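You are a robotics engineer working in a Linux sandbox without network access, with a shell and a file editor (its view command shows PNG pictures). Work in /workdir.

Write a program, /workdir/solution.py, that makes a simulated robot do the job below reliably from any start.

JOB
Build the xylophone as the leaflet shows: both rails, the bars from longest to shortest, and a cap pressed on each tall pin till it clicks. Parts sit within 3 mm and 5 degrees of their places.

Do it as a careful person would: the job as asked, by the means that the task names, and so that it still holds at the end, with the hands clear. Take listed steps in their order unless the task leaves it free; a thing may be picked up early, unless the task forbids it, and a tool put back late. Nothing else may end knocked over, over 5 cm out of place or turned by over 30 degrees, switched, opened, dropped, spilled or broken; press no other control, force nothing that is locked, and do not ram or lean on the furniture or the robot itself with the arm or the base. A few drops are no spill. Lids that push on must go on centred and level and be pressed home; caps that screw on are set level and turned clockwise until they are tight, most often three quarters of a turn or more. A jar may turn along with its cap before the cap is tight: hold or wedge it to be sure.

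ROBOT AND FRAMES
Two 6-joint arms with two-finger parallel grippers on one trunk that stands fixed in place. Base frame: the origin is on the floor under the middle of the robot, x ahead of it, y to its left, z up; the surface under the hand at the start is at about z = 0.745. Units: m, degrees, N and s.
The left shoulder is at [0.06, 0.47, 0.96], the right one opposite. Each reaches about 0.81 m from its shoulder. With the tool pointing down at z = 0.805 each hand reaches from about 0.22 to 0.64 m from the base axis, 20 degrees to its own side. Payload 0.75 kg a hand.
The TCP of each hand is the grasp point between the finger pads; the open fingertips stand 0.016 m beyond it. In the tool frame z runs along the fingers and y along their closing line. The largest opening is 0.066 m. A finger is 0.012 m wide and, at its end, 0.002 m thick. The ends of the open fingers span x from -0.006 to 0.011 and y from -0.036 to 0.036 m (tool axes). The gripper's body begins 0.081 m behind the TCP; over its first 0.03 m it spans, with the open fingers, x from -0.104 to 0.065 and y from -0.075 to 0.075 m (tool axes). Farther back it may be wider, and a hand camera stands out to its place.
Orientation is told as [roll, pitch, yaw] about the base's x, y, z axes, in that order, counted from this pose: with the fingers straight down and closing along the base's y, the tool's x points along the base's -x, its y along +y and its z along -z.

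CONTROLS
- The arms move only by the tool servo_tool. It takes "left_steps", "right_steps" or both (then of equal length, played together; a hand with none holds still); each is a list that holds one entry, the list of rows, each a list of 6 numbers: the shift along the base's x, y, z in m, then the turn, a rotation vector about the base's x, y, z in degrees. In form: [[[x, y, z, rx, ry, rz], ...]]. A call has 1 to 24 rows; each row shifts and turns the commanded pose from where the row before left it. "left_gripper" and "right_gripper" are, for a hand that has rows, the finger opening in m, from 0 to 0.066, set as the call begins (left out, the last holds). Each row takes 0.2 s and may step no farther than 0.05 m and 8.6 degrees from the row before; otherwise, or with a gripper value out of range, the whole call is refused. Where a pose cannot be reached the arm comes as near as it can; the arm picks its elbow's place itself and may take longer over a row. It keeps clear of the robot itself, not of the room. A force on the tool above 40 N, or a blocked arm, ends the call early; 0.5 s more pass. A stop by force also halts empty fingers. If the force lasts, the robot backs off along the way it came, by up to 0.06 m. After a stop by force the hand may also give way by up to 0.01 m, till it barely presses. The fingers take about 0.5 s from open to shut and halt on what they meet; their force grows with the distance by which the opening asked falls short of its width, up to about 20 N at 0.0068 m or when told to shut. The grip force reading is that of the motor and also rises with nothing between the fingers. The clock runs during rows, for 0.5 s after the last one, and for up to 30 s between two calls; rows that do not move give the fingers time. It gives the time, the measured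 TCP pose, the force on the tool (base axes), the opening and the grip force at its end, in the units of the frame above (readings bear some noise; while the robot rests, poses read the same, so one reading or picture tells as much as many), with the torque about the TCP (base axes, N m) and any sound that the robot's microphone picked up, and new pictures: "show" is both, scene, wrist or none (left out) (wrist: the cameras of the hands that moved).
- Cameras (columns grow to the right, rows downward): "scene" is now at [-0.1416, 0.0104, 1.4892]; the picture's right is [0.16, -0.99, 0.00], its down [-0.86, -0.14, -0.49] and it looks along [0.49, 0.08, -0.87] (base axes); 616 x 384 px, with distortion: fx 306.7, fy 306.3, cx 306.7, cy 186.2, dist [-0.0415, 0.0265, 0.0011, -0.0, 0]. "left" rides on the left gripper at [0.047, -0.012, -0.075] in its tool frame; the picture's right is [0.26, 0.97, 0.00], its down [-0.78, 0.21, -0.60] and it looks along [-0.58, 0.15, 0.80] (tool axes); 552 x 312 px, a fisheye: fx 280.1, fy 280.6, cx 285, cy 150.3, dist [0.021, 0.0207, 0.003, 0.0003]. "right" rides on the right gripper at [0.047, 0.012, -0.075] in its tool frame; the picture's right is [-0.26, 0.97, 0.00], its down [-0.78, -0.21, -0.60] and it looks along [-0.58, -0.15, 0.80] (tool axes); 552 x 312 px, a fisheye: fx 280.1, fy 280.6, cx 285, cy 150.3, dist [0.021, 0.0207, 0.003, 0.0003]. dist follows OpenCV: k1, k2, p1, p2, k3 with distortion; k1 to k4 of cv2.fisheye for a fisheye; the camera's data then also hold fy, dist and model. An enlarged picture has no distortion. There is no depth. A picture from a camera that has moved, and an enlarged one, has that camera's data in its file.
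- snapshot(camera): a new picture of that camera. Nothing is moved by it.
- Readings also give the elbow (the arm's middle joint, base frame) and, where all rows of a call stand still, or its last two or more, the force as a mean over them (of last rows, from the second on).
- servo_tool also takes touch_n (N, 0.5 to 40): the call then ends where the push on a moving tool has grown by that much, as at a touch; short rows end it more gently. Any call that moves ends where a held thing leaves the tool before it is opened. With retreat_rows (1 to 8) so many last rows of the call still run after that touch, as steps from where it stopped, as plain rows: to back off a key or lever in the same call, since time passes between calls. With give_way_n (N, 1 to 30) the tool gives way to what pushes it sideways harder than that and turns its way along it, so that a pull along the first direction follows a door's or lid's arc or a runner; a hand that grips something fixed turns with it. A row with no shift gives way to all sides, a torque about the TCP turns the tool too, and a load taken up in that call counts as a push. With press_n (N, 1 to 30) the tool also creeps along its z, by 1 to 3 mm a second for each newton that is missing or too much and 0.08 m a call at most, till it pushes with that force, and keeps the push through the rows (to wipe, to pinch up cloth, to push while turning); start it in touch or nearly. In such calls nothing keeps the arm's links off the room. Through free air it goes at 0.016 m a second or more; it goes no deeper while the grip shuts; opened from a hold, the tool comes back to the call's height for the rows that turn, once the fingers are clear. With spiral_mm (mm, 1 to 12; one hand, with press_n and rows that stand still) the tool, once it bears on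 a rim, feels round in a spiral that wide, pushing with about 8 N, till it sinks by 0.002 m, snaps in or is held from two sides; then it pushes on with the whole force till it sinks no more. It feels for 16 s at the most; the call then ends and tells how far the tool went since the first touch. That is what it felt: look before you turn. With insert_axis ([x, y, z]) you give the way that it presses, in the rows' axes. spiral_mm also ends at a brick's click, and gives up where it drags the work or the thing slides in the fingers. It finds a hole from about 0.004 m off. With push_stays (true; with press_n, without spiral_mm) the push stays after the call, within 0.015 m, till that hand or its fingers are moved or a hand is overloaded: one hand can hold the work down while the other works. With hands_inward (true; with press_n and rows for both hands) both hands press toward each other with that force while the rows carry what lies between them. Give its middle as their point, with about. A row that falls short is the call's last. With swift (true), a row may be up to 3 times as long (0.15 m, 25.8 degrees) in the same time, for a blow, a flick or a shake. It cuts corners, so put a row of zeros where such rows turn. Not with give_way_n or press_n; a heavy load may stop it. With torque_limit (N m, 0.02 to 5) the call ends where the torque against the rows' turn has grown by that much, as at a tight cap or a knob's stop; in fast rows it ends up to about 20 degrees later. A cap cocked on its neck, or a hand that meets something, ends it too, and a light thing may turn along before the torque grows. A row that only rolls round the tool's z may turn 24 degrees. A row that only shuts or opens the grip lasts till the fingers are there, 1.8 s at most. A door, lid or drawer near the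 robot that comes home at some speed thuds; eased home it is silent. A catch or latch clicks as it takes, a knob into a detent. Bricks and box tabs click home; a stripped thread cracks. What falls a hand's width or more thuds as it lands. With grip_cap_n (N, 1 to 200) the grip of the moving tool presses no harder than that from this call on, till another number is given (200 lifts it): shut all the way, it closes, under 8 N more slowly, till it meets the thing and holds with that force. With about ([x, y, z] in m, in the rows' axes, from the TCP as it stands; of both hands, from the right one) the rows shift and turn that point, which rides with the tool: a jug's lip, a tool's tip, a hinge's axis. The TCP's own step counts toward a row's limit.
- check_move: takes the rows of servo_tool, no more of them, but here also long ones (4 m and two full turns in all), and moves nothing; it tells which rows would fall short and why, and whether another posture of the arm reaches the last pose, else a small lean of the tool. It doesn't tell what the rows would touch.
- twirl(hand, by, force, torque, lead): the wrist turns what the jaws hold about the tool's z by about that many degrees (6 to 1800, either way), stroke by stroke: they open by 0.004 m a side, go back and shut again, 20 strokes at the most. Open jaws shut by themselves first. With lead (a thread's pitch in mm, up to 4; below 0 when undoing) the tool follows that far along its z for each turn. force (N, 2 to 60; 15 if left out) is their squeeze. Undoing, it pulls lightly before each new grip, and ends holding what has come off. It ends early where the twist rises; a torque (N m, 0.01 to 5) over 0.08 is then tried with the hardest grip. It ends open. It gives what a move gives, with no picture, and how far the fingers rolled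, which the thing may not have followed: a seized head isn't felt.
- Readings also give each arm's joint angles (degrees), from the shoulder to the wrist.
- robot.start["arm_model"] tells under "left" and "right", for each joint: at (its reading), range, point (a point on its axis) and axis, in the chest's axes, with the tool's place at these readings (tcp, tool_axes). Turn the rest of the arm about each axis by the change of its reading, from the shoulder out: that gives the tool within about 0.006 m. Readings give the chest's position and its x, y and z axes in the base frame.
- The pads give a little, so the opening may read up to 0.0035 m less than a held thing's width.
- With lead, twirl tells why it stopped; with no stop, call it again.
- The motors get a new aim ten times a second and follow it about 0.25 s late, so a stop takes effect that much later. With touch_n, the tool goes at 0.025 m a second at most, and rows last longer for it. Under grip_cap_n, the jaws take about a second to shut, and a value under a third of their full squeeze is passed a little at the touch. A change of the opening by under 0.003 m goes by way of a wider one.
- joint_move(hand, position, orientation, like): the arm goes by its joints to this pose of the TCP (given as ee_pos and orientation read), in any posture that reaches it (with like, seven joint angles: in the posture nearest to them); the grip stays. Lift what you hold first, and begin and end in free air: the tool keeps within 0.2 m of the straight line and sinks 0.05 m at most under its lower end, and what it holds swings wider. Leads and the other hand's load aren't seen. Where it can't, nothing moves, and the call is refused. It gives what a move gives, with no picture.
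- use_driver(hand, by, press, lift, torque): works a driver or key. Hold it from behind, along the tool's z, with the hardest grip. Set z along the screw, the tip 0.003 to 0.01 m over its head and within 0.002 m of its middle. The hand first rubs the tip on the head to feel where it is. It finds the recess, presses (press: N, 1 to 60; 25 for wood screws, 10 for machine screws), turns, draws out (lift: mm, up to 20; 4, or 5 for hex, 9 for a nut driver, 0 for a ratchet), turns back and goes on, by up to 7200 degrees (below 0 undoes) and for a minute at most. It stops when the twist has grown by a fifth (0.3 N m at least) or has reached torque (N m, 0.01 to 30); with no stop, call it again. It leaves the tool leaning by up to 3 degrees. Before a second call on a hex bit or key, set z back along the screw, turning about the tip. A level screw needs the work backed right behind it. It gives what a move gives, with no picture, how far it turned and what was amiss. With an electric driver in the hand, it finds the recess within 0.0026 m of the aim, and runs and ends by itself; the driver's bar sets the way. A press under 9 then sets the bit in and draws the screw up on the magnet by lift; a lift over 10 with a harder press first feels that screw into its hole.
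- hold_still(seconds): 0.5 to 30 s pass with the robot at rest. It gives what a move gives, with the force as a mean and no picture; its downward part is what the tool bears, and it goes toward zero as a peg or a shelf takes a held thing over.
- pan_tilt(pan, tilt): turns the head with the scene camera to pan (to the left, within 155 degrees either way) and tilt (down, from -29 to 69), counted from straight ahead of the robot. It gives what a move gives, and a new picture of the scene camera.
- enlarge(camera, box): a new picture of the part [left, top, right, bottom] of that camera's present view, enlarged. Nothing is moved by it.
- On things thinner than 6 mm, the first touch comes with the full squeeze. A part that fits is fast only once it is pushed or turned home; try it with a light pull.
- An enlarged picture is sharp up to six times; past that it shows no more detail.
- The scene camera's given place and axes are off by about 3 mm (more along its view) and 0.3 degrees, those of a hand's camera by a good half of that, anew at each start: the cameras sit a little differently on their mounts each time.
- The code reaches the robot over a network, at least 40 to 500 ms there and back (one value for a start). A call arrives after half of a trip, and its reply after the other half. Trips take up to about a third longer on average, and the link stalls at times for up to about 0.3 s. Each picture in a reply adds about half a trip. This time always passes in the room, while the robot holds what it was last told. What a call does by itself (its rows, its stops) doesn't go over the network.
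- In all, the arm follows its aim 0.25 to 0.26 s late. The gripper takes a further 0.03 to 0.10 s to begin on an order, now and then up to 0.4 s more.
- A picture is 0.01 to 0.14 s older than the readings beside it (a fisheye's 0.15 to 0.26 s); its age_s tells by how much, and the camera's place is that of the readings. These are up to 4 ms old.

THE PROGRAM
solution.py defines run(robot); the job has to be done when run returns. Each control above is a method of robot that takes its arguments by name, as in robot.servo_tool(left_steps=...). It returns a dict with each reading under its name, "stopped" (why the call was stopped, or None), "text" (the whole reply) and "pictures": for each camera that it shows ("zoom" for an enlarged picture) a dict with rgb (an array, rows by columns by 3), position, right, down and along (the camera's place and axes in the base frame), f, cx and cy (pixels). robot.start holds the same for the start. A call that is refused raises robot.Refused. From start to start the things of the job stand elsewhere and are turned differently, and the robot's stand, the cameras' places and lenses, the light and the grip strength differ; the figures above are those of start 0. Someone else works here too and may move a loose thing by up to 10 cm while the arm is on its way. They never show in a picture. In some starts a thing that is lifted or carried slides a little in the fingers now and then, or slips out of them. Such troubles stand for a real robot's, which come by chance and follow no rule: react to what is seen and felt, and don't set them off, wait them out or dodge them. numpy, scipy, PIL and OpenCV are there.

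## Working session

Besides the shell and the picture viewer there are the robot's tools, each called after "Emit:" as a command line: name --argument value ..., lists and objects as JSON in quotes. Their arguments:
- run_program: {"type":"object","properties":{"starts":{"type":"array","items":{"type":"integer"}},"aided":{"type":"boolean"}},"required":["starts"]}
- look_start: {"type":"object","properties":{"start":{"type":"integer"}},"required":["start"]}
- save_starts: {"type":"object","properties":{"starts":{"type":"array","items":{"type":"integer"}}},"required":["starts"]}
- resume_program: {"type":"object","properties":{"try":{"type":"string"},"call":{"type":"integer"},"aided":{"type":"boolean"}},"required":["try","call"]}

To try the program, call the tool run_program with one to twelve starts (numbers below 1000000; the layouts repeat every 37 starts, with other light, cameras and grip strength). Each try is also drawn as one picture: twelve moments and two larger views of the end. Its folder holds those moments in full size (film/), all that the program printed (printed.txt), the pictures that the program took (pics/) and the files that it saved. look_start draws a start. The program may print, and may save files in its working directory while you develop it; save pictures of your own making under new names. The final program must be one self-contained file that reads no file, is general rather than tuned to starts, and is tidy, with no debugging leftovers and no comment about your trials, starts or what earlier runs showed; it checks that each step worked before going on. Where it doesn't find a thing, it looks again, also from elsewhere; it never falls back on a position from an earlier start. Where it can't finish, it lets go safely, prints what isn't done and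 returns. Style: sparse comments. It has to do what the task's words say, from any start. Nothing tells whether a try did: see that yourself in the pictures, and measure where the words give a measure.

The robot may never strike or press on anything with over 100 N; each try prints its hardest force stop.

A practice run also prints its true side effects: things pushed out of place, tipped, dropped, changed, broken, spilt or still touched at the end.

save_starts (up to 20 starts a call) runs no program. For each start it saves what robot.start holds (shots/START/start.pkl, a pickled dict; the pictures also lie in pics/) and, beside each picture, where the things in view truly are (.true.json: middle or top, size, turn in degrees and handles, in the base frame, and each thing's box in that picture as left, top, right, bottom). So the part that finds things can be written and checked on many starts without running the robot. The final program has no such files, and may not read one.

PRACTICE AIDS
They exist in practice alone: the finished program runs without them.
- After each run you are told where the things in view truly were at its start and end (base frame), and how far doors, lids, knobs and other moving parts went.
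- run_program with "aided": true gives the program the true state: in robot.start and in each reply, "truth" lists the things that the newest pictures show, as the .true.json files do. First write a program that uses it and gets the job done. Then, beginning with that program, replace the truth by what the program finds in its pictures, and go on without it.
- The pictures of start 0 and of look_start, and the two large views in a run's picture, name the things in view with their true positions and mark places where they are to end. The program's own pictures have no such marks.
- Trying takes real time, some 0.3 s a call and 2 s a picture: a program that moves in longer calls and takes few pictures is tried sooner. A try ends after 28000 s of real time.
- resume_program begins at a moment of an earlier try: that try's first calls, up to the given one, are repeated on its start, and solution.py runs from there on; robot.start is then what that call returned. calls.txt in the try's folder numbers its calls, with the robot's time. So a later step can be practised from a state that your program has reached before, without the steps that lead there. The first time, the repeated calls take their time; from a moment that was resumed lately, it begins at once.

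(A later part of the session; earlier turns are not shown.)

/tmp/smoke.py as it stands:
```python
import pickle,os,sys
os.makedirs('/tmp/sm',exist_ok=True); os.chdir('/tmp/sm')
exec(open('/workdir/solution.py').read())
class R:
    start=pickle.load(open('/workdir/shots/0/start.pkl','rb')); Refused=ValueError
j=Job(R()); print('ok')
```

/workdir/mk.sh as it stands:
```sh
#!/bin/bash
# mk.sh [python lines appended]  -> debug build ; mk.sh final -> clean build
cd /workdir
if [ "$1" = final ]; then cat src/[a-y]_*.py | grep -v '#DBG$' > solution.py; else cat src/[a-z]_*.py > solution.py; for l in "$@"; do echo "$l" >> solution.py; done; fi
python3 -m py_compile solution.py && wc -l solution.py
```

```bash
cd /workdir; cat src/e_world.py; sed -n 230,448p src/f_survey.py
```

```text
# ---------------------------------------------------------------- the table and what is on it

CELL, CORNER, CELLS = 2 * MM, np.array([-0.1, -0.9]), (550, 900)
# The front edge and the top of the deck that carries the arms.
DECK = (0.185, 0.845)
# Beyond this a carried part is well over the table.
OVER_TABLE = 0.31
DOWN = np.diag([-1.0, 1.0, -1.0])


class Part:
    """A piece of the kit: T is where it lies, on its pose on the base once it is fitted, fast whether it has clicked."""

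    def __init__(self, kind, name, shapes, size, T=None):
        self.kind, self.name, self.shapes, self.size = kind, name, shapes, np.array(size)
        self.T, self.on, self.fast, self.sure, self.looks = T, None, False, False, 0
        cuts = np.linspace(-0.5, 0.5, int(size[0] / 0.02) + 2) * size[0]
        self.solids = [block((a + b) / 2, 0, 0, size[2], b - a, size[1]) for a, b in zip(cuts, cuts[1:])]
        self.body = block(0, 0, 0, min(size[2], RAIL_H), size[0], size[1], 9)
        if kind in ("base", "cap"):
            self.solids = [V for _, V in shapes]
        self.solids += [V[::4] for colour, V in shapes if colour == "brass"]
        self.points = np.vstack(self.solids)

    def tilt(self):
        return np.arccos(np.clip(self.T[2, 2], -1, 1))

    def middle(self):
        return apply(self.T, EZ * self.size[2] / 2)


def new_cap(T):
    return Part("cap", "a cap", cap_shapes(), (2 * CAP_R, 2 * CAP_R, CAP_H), T)


def cells(P):
    return np.clip(np.round((P[..., :2] - CORNER) / CELL).astype(int), 0, np.array(CELLS) - 1)


def disc(radius):
    k = 2 * int(round(radius / CELL)) + 1
    return cv2.getStructuringElement(cv2.MORPH_ELLIPSE, (k, k))


def raise_to(z, V):
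    at = cells(V)
    low, high = at.min(0), at.max(0) + 1
    patch = z[low[0]:high[0], low[1]:high[1]]
    mask = cv2.fillConvexPoly(np.zeros(patch.shape, np.uint8), cv2.convexHull((at - low)[:, ::-1].astype(np.int32)), 1)
    np.maximum(patch, mask * V[:, 2].max(), out=patch, casting="unsafe")


def bare_floor():
    """Heights of the table and of the robot's own deck and feet."""
    z = np.full(CELLS, TABLE, np.float32)
    raise_to(z, block(0, 0, 0, DECK[1], 2 * DECK[0], 1.7))
    for y in (-0.47, 0.47):
        raise_to(z, ring(0.06, y, 0.93, 0.13))
    return z


class Ground:
    """A map of heights that tells how far points are above everything near them."""

    def __init__(self, floor, parts):
        self.z = floor.copy()
        for part in parts:
            for V in part.solids:
                raise_to(self.z, apply(part.T, V))
        self.grown = {}

    def height(self, P, near):
        k = int(round(near / CELL))
        if k not in self.grown:
            self.grown[k] = cv2.dilate(self.z, disc(near))
        at = cells(P)
        return self.grown[k][at[..., 0], at[..., 1]]

    def room(self, P, near):
        return (P[..., 2] - self.height(P, near)).min(-1)


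def lean_rotation(azimuth, lean):
    """The tool with its camera toward azimuth and its fingers leaning that way."""
    return rot(EZ * (azimuth + np.pi)) @ rot(EY * lean) @ DOWN


def sweep(arm, goal, pull):
    """Poses from the hand's to goal, round the shoulder, turning the way that the wrist allows."""
    ends = []
    for T in (arm.tool(), goal):
        w = T[:3, 3] - HAND * T[:3, 2] - arm.shoulder
        M = T[:3, :3] @ DOWN
        twist = np.arctan2(M[1, 0] - M[0, 1], M[0, 0] + M[1, 1])
        roll = arm.joints(T)[5]
        ends.append(np.r_[np.hypot(w[0], w[1]), heading(w), wrap(twist - heading(w) + roll) - roll, T[2, 3],
                          rotvec(rot(-EZ * twist) @ M)])
    a, b = ends
    d = b - a
    n = int(max(np.hypot(d[0], 0.6 * d[1]) / 0.012, abs(d[3]) / 0.012, (abs(d[1] + d[2]) + np.linalg.norm(d[4:])) / (3 * DEG))) + 1
    out = []
    for t in np.linspace(0, 1, n + 1):
        radius, bearing, spin, z, *tilt = a + t * d
        R = rot(EZ * (bearing + spin)) @ rot(tilt) @ DOWN
        radius -= pull * np.sin(np.pi * t)
        p = arm.shoulder + radius * np.array([np.cos(bearing), np.sin(bearing), 0]) + HAND * R[:, 2]
        out.append(pose([p[0], p[1], z], R))
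    return out


def route(arm, goal, ground):
    """Joint waypoints to goal: up as far as needed, across and down. None if there is no clear way."""
    points = np.vstack([BODY, finger_points(arm.gap)] + ([apply(arm.held, arm.part.points)] if arm.part else []))
    margin = 0.016 if arm.part else 0.022
    best = None
    for pull in (0, 0.04, -0.05, 0.09, -0.1, 0.15):
        across = sweep(arm, goal, pull)
        need = np.array([margin - ground.room(apply(T, points), 0.012) for T in across])
        z = np.array([T[2, 3] for T in across])
        rise = np.maximum(z, np.maximum.accumulate((z + need)[::-1])[::-1]) - z
        fall = np.maximum(z, np.maximum.accumulate(z + need)) - z
        lift = np.maximum(np.minimum(rise, fall), 0)
        lift = np.max([np.maximum(lift[k] - 0.006 * np.abs(np.arange(len(z)) - k).clip(3) + 0.018, 0) * (lift[k] > 0)
                       for k in range(len(z))], 0)
        path = [shifted(across[0], EZ * h) for h in np.arange(0, lift[0], 0.006)]
        path += [shifted(T, EZ * h) for T, h in zip(across, lift)]
        path += [shifted(goal, EZ * h) for h in np.arange(0, lift[-1], 0.006)[::-1]]
        qs = arm.joints(np.array(path))
        low, high = np.minimum(LOW, qs[[0, -1]].min(0) - DEG), np.maximum(HIGH, qs[[0, -1]].max(0) + DEG / 2)
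        ahead = np.array([(T @ arm.held if arm.part else goal)[0, 3] for T in across])
        cost = lift.max() + 0.2 * abs(pull) + 2 * max(min(*ahead[[0, -1]], OVER_TABLE) - ahead.min(), 0)
        if np.all((qs > low) & (qs < high)) and np.abs(np.diff(qs, axis=0)).max() < 20 * DEG and (best is None or cost < best[0]):
            best = (cost, qs)
            if cost < 0.07:
                break
    if best is None:
        return None
    qs, pace = best[1], 2.4 if arm.part else 3.0
    last = len(qs) - 1
    marks = np.unique(np.clip(np.r_[np.arange(1, last - 1.5, pace), last - 1.5, last - 0.4, last], 0, last))
    return [qs[int(m)] + (m - int(m)) * (qs[min(int(m) + 1, last)] - qs[int(m)]) for m in marks]
                if not any(fit.worth() > 0.62 and fit.kinds.get("hole", 0) > 0.3 for fit in fits.values()):
                    fits = {bar: max(fit, self.any_way(bar, middle, z, yaw, ground), key=Fit.worth) for bar, fit in fits.items()}
                if any(fit.good(0.45, 30) for fit in fits.values()):
                    found.append(fits)
        worth = np.array([[fits[bar].worth() if bar in fits else 0 for bar in bars] for fits in found]).reshape(len(found), len(bars))
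        for row, column in zip(*linear_sum_assignment(-worth)):
            if worth[row, column] > 0:
                bars[column].T, bars[column].sure = found[row][bars[column]].T, worth[row, column] > 0.7 and found[row][bars[column]].T[2, 2] > 0.7
                self.take(bars[column].T, bars[column].shapes)

    def crossing(self, bar, ground, allowed):
        """Finds a bar that lies partly on others, where its outline holds the most red that they do not account for."""
        z, red, options = MAT + BAR_H / 2, tints(self.view.img)[0] > 0.18, []
        bare = cv2.morphologyEx(self.free(red, z, []).astype(np.uint8), cv2.MORPH_CLOSE, disc(6 * MM)) == 0
        gain = (opened(self.free(red, z, ["red"]) & allowed, 2 * MM) - 1.5 * bare).astype(np.float32)
        for yaw in np.arange(0, 180, 3) * DEG:
            corners = np.round(apply(flat(0, yaw), bar.body)[:, 1::-1] / CELL + 50).astype(np.int32)
            score = cv2.filter2D(gain, -1, cv2.fillConvexPoly(np.zeros((101, 101), np.float32), cv2.convexHull(corners), 1))
            options.append((score.max() * CELL ** 2, yaw, np.unravel_index(score.argmax(), CELLS)))
        area, yaw, at = max(options)
        if area > 0.0003:
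            middle = np.array(at) * CELL + CORNER
            fit = max(self.lying(bar, middle, z, rot(EZ * yaw), ground), self.any_way(bar, middle, z, yaw, ground), key=Fit.worth)
            say("  crossing", bar.name, area * 1e6, fit.share, fit.count, fit.doubt, fit.kinds)  #DBG
            if fit.good(0.5, 20) and fit.kinds.get("red", 0) > 0.5:
                bar.T, bar.sure = fit.T, False
                self.take(bar.T, bar.shapes)

    def caps(self, ground, allowed):
        """Dark lumps with a cap's size and outline, the plainest first: how plain each is, and its middle."""
        z, half = MAT + 0.002, EZ * CAP_H / 2
        rg, _, lum = tints(self.above(self.view.img, z))
        core = cv2.blur(lum, (5, 5))
        steps = np.round(ring(0, 0, 0, 0.015)[:, :2] / CELL).astype(int)
        around = np.sort([np.roll(cv2.blur(lum, (2, 2)), step, (0, 1)) for step in steps], axis=0)[5]
        grey = (np.abs(cv2.blur(rg, (4, 4))) < 0.06) & (cv2.erode(lum, disc(0.02)) > np.log(13))
        score = (around - core) * grey * allowed * self.free(1, z, ("black", "walnut"))
        turns = [np.eye(3)] + [rot(EZ * yaw * DEG) @ rot(EY * np.pi / 2) for yaw in range(0, 360, 45)]
        out = []
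        while len(out) < 32 and score.max() > 0.35:
            peak = np.unravel_index(score.argmax(), CELLS)
            dark = np.argwhere(lum < (core[peak] + around[peak]) / 2)
            seen = dark[np.linalg.norm(dark - peak, axis=1) * CELL < 0.012].mean(0) * CELL + CORNER
            under = [ground.height(self.lifted(seen, z, level + CAP_R), 0.004) - level for level in LEVELS]
            level = next(level for level, h in zip(LEVELS, under) if -2 * MM < h < (0.009 if level > MAT else 1))
            fits = []
            for R, far in product(turns, (2, 5)):
                if not any(fit.worth() > 0.8 or (len(fits) > 5 and score[peak] < 0.55) for fit in fits):
                    T = pose(self.lifted(seen, z, level + CAP_R) - R @ half, R)
                    fits.append(locate(self.view, T, cap_shapes(), half, spans(far, 0.1), far * MM))
            fit = max(fits, key=Fit.worth)
            middle = apply(fit.T, half)
            out.append((fit.worth() + min(score[peak], 1.6) / 4, self.lifted(middle[:2], middle[2], level + CAP_R)))
            cv2.circle(score, (int(peak[1]), int(peak[0])), 7, 0, -1)
        return sorted(out, key=lambda lump: -lump[0])

    def redness(self, part):
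        """How much of the part's place looks like a bar."""
        inner = ring(0, 0, 10 * MM, 3 * MM) if part.kind == "cap" else lattice((-55, 55), (-8, 8), (4, 8))
        return np.mean(tints(self.view.sample(self.view.img, self.view.project(apply(part.T, inner))[None]))[0] > 0.18)

    def in_seat(self, bar):
        """False if a fitted bar is plainly gone, or plainly lies elsewhere."""
        fit = locate(self.view, bar.T, bar.shapes[:1], EZ * BAR_H / 2, spans([8, 8, 0.5], [0.5, 0.5, 8]), 9 * MM)
        holes = np.outer([-1, 1], EX) * 0.277 * bar.size[0]
        off = np.linalg.norm(apply(fit.T, holes) - apply(bar.T, holes), axis=1).max()
        say("  in seat", bar.name, self.redness(bar), fit.share, fit.count, off / MM)  #DBG
        return self.redness(bar) > 0.4 and not (fit.good(0.6) and off > 5 * MM)


class Table:
    """What is known of the kit: where its parts lie and which are fitted."""

    def __init__(self):
        self.base = Part("base", "the base", base_shapes(), (0.147, 0.36, BASE_H))
        self.rails = [Part("rail", f"the {wood} rail", rail_shapes(wood), (RAIL_L, RAIL_W, PAD_TOP)) for wood in WOODS]
        self.bars = [Part("bar", f"bar {i + 1}", bar_shapes(i), (BAR_L[i], BAR_W, BAR_H)) for i in range(8)]
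        self.seats = dict(zip(self.rails + self.bars, [*map(rail_place, WOODS), *map(bar_place, range(8))]))
        self.caps, self.ghosts, self.askew = [], [], []
        self.floor = bare_floor()
        self.mat = self.mat_size = self.allowed = self.bounds = self.gain = self.head = None
        self.head_error = np.zeros(3)

    def parts(self):
        return [part for part in [self.base] + self.rails + self.bars + self.caps if part.T is not None]

    def loose(self):
        return [part for part in self.parts()[1:] if part.on is None]

    def ground(self, *without):
        """What the hands have to keep clear of."""
        return Ground(self.floor if self.bounds is None else self.bounds, [part for part in self.parts() if part not in without])

    def supports(self):
        """What a loose part may lie on."""
        return Ground(self.floor, self.parts())

    def to_fit(self):
        return [part for part in self.rails + self.bars if part.on is None]

    def to_come(self):
        """Stand-ins for the rails and bars that are still to be fitted, in their seats."""
        return [Part(part.kind, part.name, part.shapes, part.size, self.base.T @ self.seats[part]) for part in self.to_fit()]

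    def caps_on(self, pin):
        return [cap for cap in self.caps if cap.on is not None and np.linalg.norm((cap.on - pin)[:3, 3]) < 0.01]

    def free_pins(self):
        return [pin for pin in map(cap_place, range(8)) if not self.caps_on(pin)]

    def place_cap(self, cap):
        """A cap that stands on a pin counts as fitted, so that it is never lifted; it still has to be pressed."""
        cap.on, at = None, apply(inv(self.base.T), cap.middle()) - EZ * CAP_H / 2
        if not self.to_fit():
            cap.on = next((pin for pin in self.free_pins() if np.linalg.norm(at - pin[:3, 3]) < 7.5 * MM), None)

    def wanted(self):
        """The parts in sight that may be fitted next."""
        due = self.to_fit()[:1] or [cap for cap in self.caps if cap.on is not None and not cap.fast] or self.loose()
        return [part for part in due if part.T is not None]

    def steps_left(self):
        return len(self.to_fit()) + 8 - sum(cap.fast for cap in self.caps)

    def undone(self):
        caps = self.steps_left() - len(self.to_fit())
        return [part.name for part in self.to_fit() + self.askew] + [f"{caps} of the caps"] * (caps > 0)

    def seats_for(self, part):
        """A part's seat; for a loose cap, the free pin at its own end of the row."""
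        if part.kind != "cap":
            return [self.seats[part]]
        return [part.on if part.on is not None else self.free_pins()[0 if part.T[1, 3] > 0 else -1]]

    def move_base(self, T):
        self.base.T = flat([*T[:2, 3], MAT], heading(T[:3, 0]))
        for part in self.rails + self.bars + self.caps:
            if part.on is not None:
                part.T = self.base.T @ part.on

    def assembly(self):
        """The shapes of the base and of what is fitted to it, the lowest first."""
        out = base_shapes([wood for wood, rail in zip(WOODS, self.rails) if rail.on is None])
        for rail in self.rails:
            out += [] if rail.on is None else moved(rail.on, rail.shapes)
        for i, bar in enumerate(self.bars):
            if bar.on is not None:
                out += [*moved(bar.on, bar.shapes[:1]), ("brass", apply(cap_place(i), pin_tip()))]
        for cap in self.caps:
            out += [] if cap.on is None else moved(cap.on, cap.shapes)
        return out

    def scenery(self, but=None):
        loose = [shape for part in self.loose() if part is not but for shape in moved(part.T, part.shapes)]
        return moved(self.mat, felt_shapes(self.mat_size)) + moved(self.base.T, self.assembly()) + loose

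    def first_look(self, view):
        """Finds the mat, and the head camera's error in height from the size of the base."""
        search = Search(view)
        fit = search.base(*search.mat(), self.assembly())
        if not (fit and fit.good(0.5, 60)):
            raise Trouble("the base is not in sight")
        self.head_error = view.T[:3, 2] * (MAT - fit.T[2, 3]) / view.T[2, 2]
        view.T = shifted(view.told, self.head_error)
        self.head = view.T[:3, 3]
        self.mat, self.mat_size = search.mat()
        depth, length = self.mat_size + 2 * RIM
        raise_to(self.floor, apply(self.mat, block(0, 0, 0, 0, depth, length)))
        # The leaflet leans back behind the mat.
        self.bounds = self.floor.copy()
        for h in np.arange(0.01, 0.3, 0.01):
            raise_to(self.bounds, apply(self.mat, block(depth / 2 + 0.24 + h / 2, 0, 0, 0, 0.4, 0.52)) + EZ * (h - MAT + TABLE))
        self.allowed = np.zeros(CELLS, np.float32)
        raise_to(self.allowed, apply(self.mat, block(0.02, 0, 0, 0, depth + 0.17, length + 0.44)))
        self.allowed = (self.allowed > 0) & (self.bounds < TABLE + 0.035)

    def inspect(self, search):
        """Looks anew for fitted parts that have left their seats; a bar that a cap holds down is only noted."""
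        self.caps = [cap for cap in self.caps if cap.on is None or search.redness(cap) < 0.5]
        self.askew = []
        for bar, pin in zip(self.bars, map(cap_place, range(8))):
            if bar.on is None or search.in_seat(bar):
                continue
            if any(cap.fast for cap in self.caps_on(pin)):
                self.askew.append(bar)
            else:
                for part in [bar] + self.caps_on(pin):
                    part.T = part.on = None

    def look(self, view, whole=True):
        """Finds the parts in a picture. In one of the whole table, what is not where it was is looked for anew."""
        search = Search(view)
        if whole:
            known = self.base.T is not None
            fit = search.lay(self.base.T, self.assembly(), [0.005, 0.005, MM, 0.1 * DEG, 0.1 * DEG, DEG]) if known else None
            if not (fit and fit.good(0.6, 60)):
                fit = search.base(self.mat, self.mat_size, self.assembly())
            if not (fit and fit.good(0.5, 60)):
                raise Trouble("the base is not in sight")
            self.move_base(fit.T)
            self.inspect(search)
        search.take(self.base.T, self.assembly())
        for part in self.loose():
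            if whole and (part.kind == "cap" or not search.lay(part.T, part.shapes, spans(2, 1), (5, 3, 2)).good(0.72)):
                part.T = part.T if part.kind == "bar" and part.sure and search.redness(part) > 0.9 else None
            if part.T is not None:
                search.take(part.T, part.shapes)
        search.rails(self.rails, self.supports())
        search.bars([bar for bar in self.bars if bar.T is None], self.supports())
        for bar in self.bars:
            if bar.T is None:
                search.crossing(bar, self.supports(), self.allowed)
        self.caps = [cap for cap in self.caps if cap.T is not None]
        for plainness, middle in search.caps(self.supports(), self.allowed):
            taken = [search.lifted(p[:2], p[2], middle[2]) for p in self.ghosts + [cap.middle() for cap in self.caps]]
            if plainness > (0.95 if len(self.caps) > 7 else 0.68 if whole else 0.88) and all(np.linalg.norm(middle - p) > 0.009 for p in taken):
                say("  lump", plainness, middle / MM) if plainness < 0.95 else None  #DBG
                self.caps.append(new_cap(pose(middle - EZ * CAP_H / 2)))
                self.place_cap(self.caps[-1])
```

```bash
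cd /workdir; ./mk.sh; timeout 500 python3 /tmp/smoke.py 2>&1 | tail -20; ls runs | tail -14
```

```text
2264 solution.py
ok
036_start80
036_start85
037_start119
037_start124
037_start149
037_start151
037_start154
037_start159
037_start164
037_start165
037_start49
037_start53
037_start55
037_start77
```

```bash
cd /workdir; cat src/g_plan.py
```

```text
# ---------------------------------------------------------------- choosing grips

HOVER = 0.035
NEVER = 1e3
# Tool poses in the part's axes before and after the fingers have squared it up, its width, and the room it needs.
GRIP = np.dtype([("open", float, (4, 4)), ("shut", float, (4, 4)), ("width", float), ("span", float), ("cost", float), ("fits", bool)])


class Move:
    """One carry: the arm, its grip on the part, and the part's poses before and after."""

    def __init__(self, arm, part, grip, gap, start, end, cost):
        self.arm, self.part, self.grip, self.gap = arm, part, grip, gap
        self.start, self.end, self.cost = start, end, cost
        self.seat = self.settled = None
        self.skewed = False


def grip_at(point, azimuth, lean, back=0.0):
    R = lean_rotation(azimuth, lean)
    return pose(point - R @ (PAD + EZ * back), R)


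def view_cost(lean):
    """Leaning by about 30 degrees puts the hand's camera right over the fingertips."""
    return np.abs(lean - 30 * DEG) / (12 * DEG) + 2 * (lean < 0)


def grips(part, skewed):
    """The ways to hold a part; skewed ones serve only to fetch it from an awkward place."""
    out = []
    if part.kind == "cap":
        ways = [(lean, 0) for lean in np.r_[-42:45:3, 51:310:3]] + list(product(range(-42, 45, 7), (-2.5, 2.5)))
        for lean, aside in ways:
            G = grip_at(np.array([aside * MM, 0, CAP_H / 2]), 0, lean * DEG, (3.2 if lean < 45 else 2.2) * MM)
            cost = view_cost(lean * DEG) * (lean < 45) + abs(aside)
            out.append((G, G, 2 * CAP_R, 2 * CAP_R + 0.004 * skewed, cost, lean < 45 and not aside))
    elif part.kind == "rail" and part.tilt() > 55 * DEG:
        z = max(part.points[:, 2].max() - 0.009, 0.0275)
        for u, lean in product(PIN_U[3:5], np.r_[50:70:4, -66:-46:4] * DEG):
            G = grip_at(np.array([u, 0, z]), np.pi / 2, lean)
            out.append((G, G, 4.5 * MM, 4.5 * MM, 0, False))
    else:
        rail = part.kind == "rail"
        sides = [(pose(), part.size[1])] if part.tilt() < 60 * DEG else []
        sides += [(pose(EZ * BAR_H / 2, rot(EX * a * DEG)), BAR_H) for a in (-90, 90) if not rail and part.tilt() > 30 * DEG]
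        spots = np.arange(-0.156, 0.16, 0.013) if rail else np.arange(-5, 6) * min(0.069 * part.size[0], part.size[0] / 10 - 0.004)
        spots = np.r_[spots, np.array([-1, 1]) * (part.size[0] / 2 - 0.012 - 0.008 * skewed)]
        leans = [-35, 10, 28, 34, 39] if skewed else [-35, -20, 0, 10, 18, 25, 30, 34, 38, 41]
        skews = product((0, -12, 12, -24, 24, -34, 34), (0, -8, 8)) if skewed else [(0, 0)]
        for (twist, roll), u, lean, extra in product(skews, spots, np.array(leans) * DEG, (0, 2.5 * MM, 4.5 * MM)):
            tip = np.array([u, 0, 2.5 * MM + extra])
            G = grip_at(tip + EZ * 4.8 * MM * (np.cos(lean) + abs(np.sin(lean))), 0, lean)
            fits = not skewed and (not rail or 0.085 < abs(u) < 0.12)
            lever = abs(u) / 0.1 if not rail else max(abs(u) - 0.1, 0) / 0.02
            cost = view_cost(lean) + lever + extra / 0.002 + abs(twist) / 4 + abs(roll) / 3
            aslant = turned(turned(G, EZ * twist * DEG, tip), EX * roll * DEG, tip)
            for side, width in sides:
                span = (width + 0.022 * abs(np.sin(twist * DEG))) / np.cos(twist * DEG)
                out.append((side @ aslant, side @ G, width, span, cost, fits and width > BAR_H))
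    return np.array(out, GRIP)


def gripped(arm):
    """Where the held part is, by the joints' readings."""
    return arm.tool() @ arm.held


def approach(T):
    """The way up from a grip at T that keeps between the fingers."""
    return unit(EZ - T[2, 1] * T[:3, 1])


def from_deck(P):
    return np.hypot(np.maximum(P[..., 0] - DECK[0], 0), np.maximum(P[..., 2] - DECK[1], 0))


class Planner:
    """Finds the next carry for a part: to its seat if one grip serves there and here, else to a better spot."""

    def __init__(self, table, arms, part, skewed=False, later=False):
        self.table, self.arms, self.part = table, arms, part
        self.others = table.ground(part)
        self.finished = Ground(self.others.z, table.to_come())
        self.others = self.finished if later else self.others
        self.grips = grips(part, skewed)
        self.turns = np.array([flat([0, 0, 0], a) for a in np.arange(0, 360, 10 if part.kind == "cap" else 180) * DEG])
        self.here = self.picks(part.T, self.grips, Ground(self.others.z, [part]))

    def rate(self, arm, T, grips, state, ground, pin=None):
        """For each grip, with the part at T: the cost, the part's pose among its equal ones, and the opening."""
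        equal = T @ self.turns
        poses = equal[:, None] @ grips[state]
        cost = np.zeros(poses.shape[:2])
        for lift in (HOVER, 0):
            q = arm.joints(shifted(poses, EZ * lift))
            slack = np.minimum(q - LOW, HIGH - q) - SPARE
            cost += (ramp(slack, 7 * DEG, 0) ** 2).sum(-1) * 1.5 + NEVER * (slack.min(-1) < 0)
        if state == "shut":
            cost += 4 * ramp(q[..., 2], 50 * DEG, 28 * DEG) ** 2
        if self.part.kind == "cap":
            cost += NEVER * (np.abs(poses[..., 2, 1]) > 0.1) + (poses[..., 2, 0] < 0) * 0.5
        if pin is not None:
            cost += np.linalg.norm((poses[..., :3, :3] @ PAD + poses[..., :3, 3] - pin)[..., :2], axis=-1) / 0.015
        cost += 8 * ramp(from_deck(poses[..., :3, 3] - HAND * poses[..., :3, 2]), 0.1, 0.07) + 4 * ramp(q[..., 2], 146 * DEG, 155 * DEG)
        for M, weight in arm.mishaps:
            turn = 3 - (poses[..., :3, :3] * M[:3, :3]).sum((-1, -2))
            cost += weight * np.exp(-((poses[..., :2, 3] - M[:2, 3]) ** 2).sum(-1) / 0.04 ** 2 - turn / 0.15)
        good = (cost < NEVER) & (poses[..., 2, 2] < -0.6)
        gaps = np.broadcast_to(grips["span" if state == "open" else "width"], cost.shape) + 0.005
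        fingers = finger_points(0)
        apart = np.sign(fingers[:, 1:2].reshape(2, -1).mean(1)).repeat(len(fingers) // 2)[:, None] * EY / 2
        # Away from their tips the fingers' place is less certain.
        stout = fingers + np.sign(fingers - PAD) * [0.1, 0.1, 0] * (PAD[2] - fingers[:, 2:]).clip(0)
        hand = spread(poses[good], BODY)
        body = ground.room(hand, 0.006)
        tests = (fingers, 0, 0), (fingers, 0, 0.002), (stout, 0, 0.004), (stout, 0.007, 0.002)
        bare, tight, roomy, wide = (self.others.room(spread(poses[good], P + apart * (gaps[good] + extra)[:, None, None]), near) > 0.5 * MM
                                    for P, extra, near in tests)
        cost[good] += NEVER * ((body < 0.003) | ~bare) + 3 * ramp(body, 0.012, 0.003) + 7 * ~tight + 1.5 * ~roomy + 1.5 * ~wide
        cost[good] += 3 * ramp(from_deck(hand).min(-1), 0.022, 0.005)
        cost[~good] = NEVER
        gaps[good] += 0.007 * wide
        best, each = cost.argmin(0), np.arange(len(grips))
        return cost[best, each], equal[best], gaps[best, each]

    def picks(self, T, grips, ground):
        """For each arm the cheapest grips on the part at T, with their costs, poses and openings."""
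        out = {}
        for arm in self.arms:
            cost, starts, gaps = self.rate(arm, T, grips, "open", ground)
            cost = cost + grips["cost"]
            keep = [k for k in np.argsort(cost)[:250] if cost[k] < NEVER]
            if keep:
                out[arm] = grips[keep], cost[keep], starts[keep], gaps[keep]
        return out

    def carry(self, T, picks, fit):
        """The cheapest move that leaves the part at T."""
        moves, pin = [], None
        if fit and self.part.kind == "bar":
            pin = min(apply(T, np.outer([-1, 1], EX) * 0.277 * self.part.size[0]), key=lambda p: apply(inv(self.table.base.T), p)[0])
        for arm, (grips, cost, starts, gaps) in picks.items():
            there, ends, _ = self.rate(arm, T, grips, "shut", self.others, pin)
            total = cost + there + NEVER * (fit & ~grips["fits"])
            k = total.argmin()
            moves.append(Move(arm, self.part, grips[k], gaps[k], starts[k], ends[k], total[k]))
        return min((move for move in moves if move.cost < NEVER), key=lambda move: move.cost, default=None)

    def to_seat(self, seats, picks):
        moves = []
        for seat in seats:
            move = self.carry(self.table.base.T @ seat, picks, True)
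            if move:
                move.seat = inv(self.table.base.T) @ move.end
                moves.append(move)
        return min(moves, key=lambda move: move.cost, default=None)

    def spots(self, R):
        """Free level places for the part turned like R, those in front of the base first."""
        table = self.table
        x, y = np.meshgrid(np.arange(-0.15, 0.151, 0.02), np.arange(-0.36, 0.361, 0.03))
        at = apply(table.mat, np.c_[x.ravel(), y.ravel(), 0 * x.ravel()])
        at = at[np.argsort(np.linalg.norm((at - apply(table.base.T, -0.15 * EX)) * [1, 0.7, 0], axis=1))]
        body = self.part.body @ R.T
        under = at[:, None] + body - body.mean(0)
        high = self.finished.height(under, 0.024 if self.part.kind == "cap" else 0.012).max(1)
        low = self.others.height(at[:, None] + 0.7 * (body - body.mean(0)), 0).min(1)
        level = (high - low < MM) & (np.abs(low - MAT) < MM)
        return [pose(np.r_[p[:2] - body.mean(0)[:2], z - body[:, 2].min() + MM], R) for p, z in zip(at[level], high[level])]

    def stances(self):
        """Turns in which to let the part go and those that it then falls into, the most wanted first."""
        part = self.part
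        if part.kind == "cap":
            wanted = [(0, 0)] if part.tilt() < 45 * DEG else [(20, 0)] if part.tilt() < 135 * DEG else [(110, 90)]
            return [(rot(EZ * yaw) @ rot(EY * a * DEG), rot(EZ * yaw) @ rot(EY * b * DEG))
                    for a, b in wanted for yaw in np.arange(0, 360, 30 if a else 360) * DEG]
        if part.kind == "rail":
            tilts = (-22, 22) if part.tilt() > 55 * DEG else (0,)
        else:
            tilts = (0, -48, 48) if part.tilt() > 30 * DEG else (0,)
        return [(rot(EZ * yaw) @ rot(EX * a * DEG), rot(EZ * yaw)) for a in tilts for yaw in np.arange(0, 180, 15) * DEG]

    def to_spot(self, seats):
        """A move to a free spot: best one from which the part can be fitted, else one that turns it or brings it in."""
        part, found, middle = self.part, [], apply(self.table.base.T, -0.15 * EX)
        upright = Part(part.kind, part.name, part.shapes, part.size, pose())
        square = grips(upright, False)
        places = [(rank, T, R) for loose, R in self.stances() for rank, T in list(enumerate(self.spots(loose)))[:90:3]]
        for rank, T, R in sorted(places, key=lambda place: place[0]):
            if not self.here or len(found) > 40 or (rank > 8 and any(move.cost < 50 for move in found)):
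                break
            move = self.carry(T, self.here, False)
            if not move:
                continue
            centre = apply(T, EZ * part.size[2] / 2)
            move.settled = pose([*centre[:2] - R[:2, 2] * part.size[2] / 2, self.others.height(centre, 0) - (part.body @ R.T)[:, 2].min()], R)
            after = R[2, 2] > 0.9 and self.to_seat(seats, self.picks(move.settled, square, self.others))
            far, was = (np.linalg.norm((p - middle)[:2]) for p in (centre, part.middle()))
            move.cost += (after.cost if after else 100) + 20 * far + 4 * (T[2, 2] < 0.8)
            if after or far < was - 0.05 or R[2, 2] > part.T[2, 2] + 0.05:
                found.append(move)
        return min(found, key=lambda move: move.cost, default=None)

    def least(self):
        return min((cost[0] for _, cost, _, _ in self.here.values()), default=NEVER)

    def to_ground(self, arm):
        """The move that lays down what the arm holds, as level as it can."""
        G, T = inv(arm.held), gripped(arm)
        picks = {arm: (np.array([(G, G, arm.width, arm.width, 0, False)], GRIP), np.zeros(1), [T], [arm.gap])}
        for R in [loose for loose, _ in self.stances()] + [rot(EZ * yaw * DEG) @ T[:3, :3] for yaw in (0, 45, -45, 90, -90)]:
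            for spot in self.spots(R)[:60:4]:
                move = self.carry(spot, picks, False)
                if move:
                    return move
        return None


def plan(table, arms, part, seats, park=False):
    """The next move for a part, to one of the seats unless it is only to be parked."""
    planner = Planner(table, arms, part)
    direct = None if park else planner.to_seat(seats, planner.here)
    if part.on is not None or (direct and direct.cost < 9):
        return direct
    staged = planner.to_spot(seats)
    if direct and not (staged and staged.cost + 3 < direct.cost):
        return direct
    if staged and (part.kind != "cap" or planner.least() < 7):
        return staged
    if part.kind == "cap" and part.tilt() > 0.1:
        part.T = pose(part.middle() - EZ * CAP_H / 2)
    elif staged:
        return staged
    move = Planner(table, arms, part, skewed=True).to_spot(seats)
    if move:
        move.skewed = True
    return move


def in_the_way(table, arms, part):
    """Whether a loose part lies on the base, or where the finished kit would bar the way to it."""
    kit, body = Ground(table.floor * 0, [table.base] + table.to_come()), apply(part.T, part.body)
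    if kit.height(body, 0.004).any():
        return True
    return kit.height(body, 0.08).any() and Planner(table, arms, part, later=True).least() > max(7, Planner(table, arms, part).least() + 2)


def seat_in_reach(table, arms, part):
    planner = Planner(table, arms, part)
    usual = grips(Part(part.kind, part.name, part.shapes, part.size, pose()), False)
    return bool(planner.picks(table.base.T @ table.seats[part], usual[usual["fits"]], planner.others))
```

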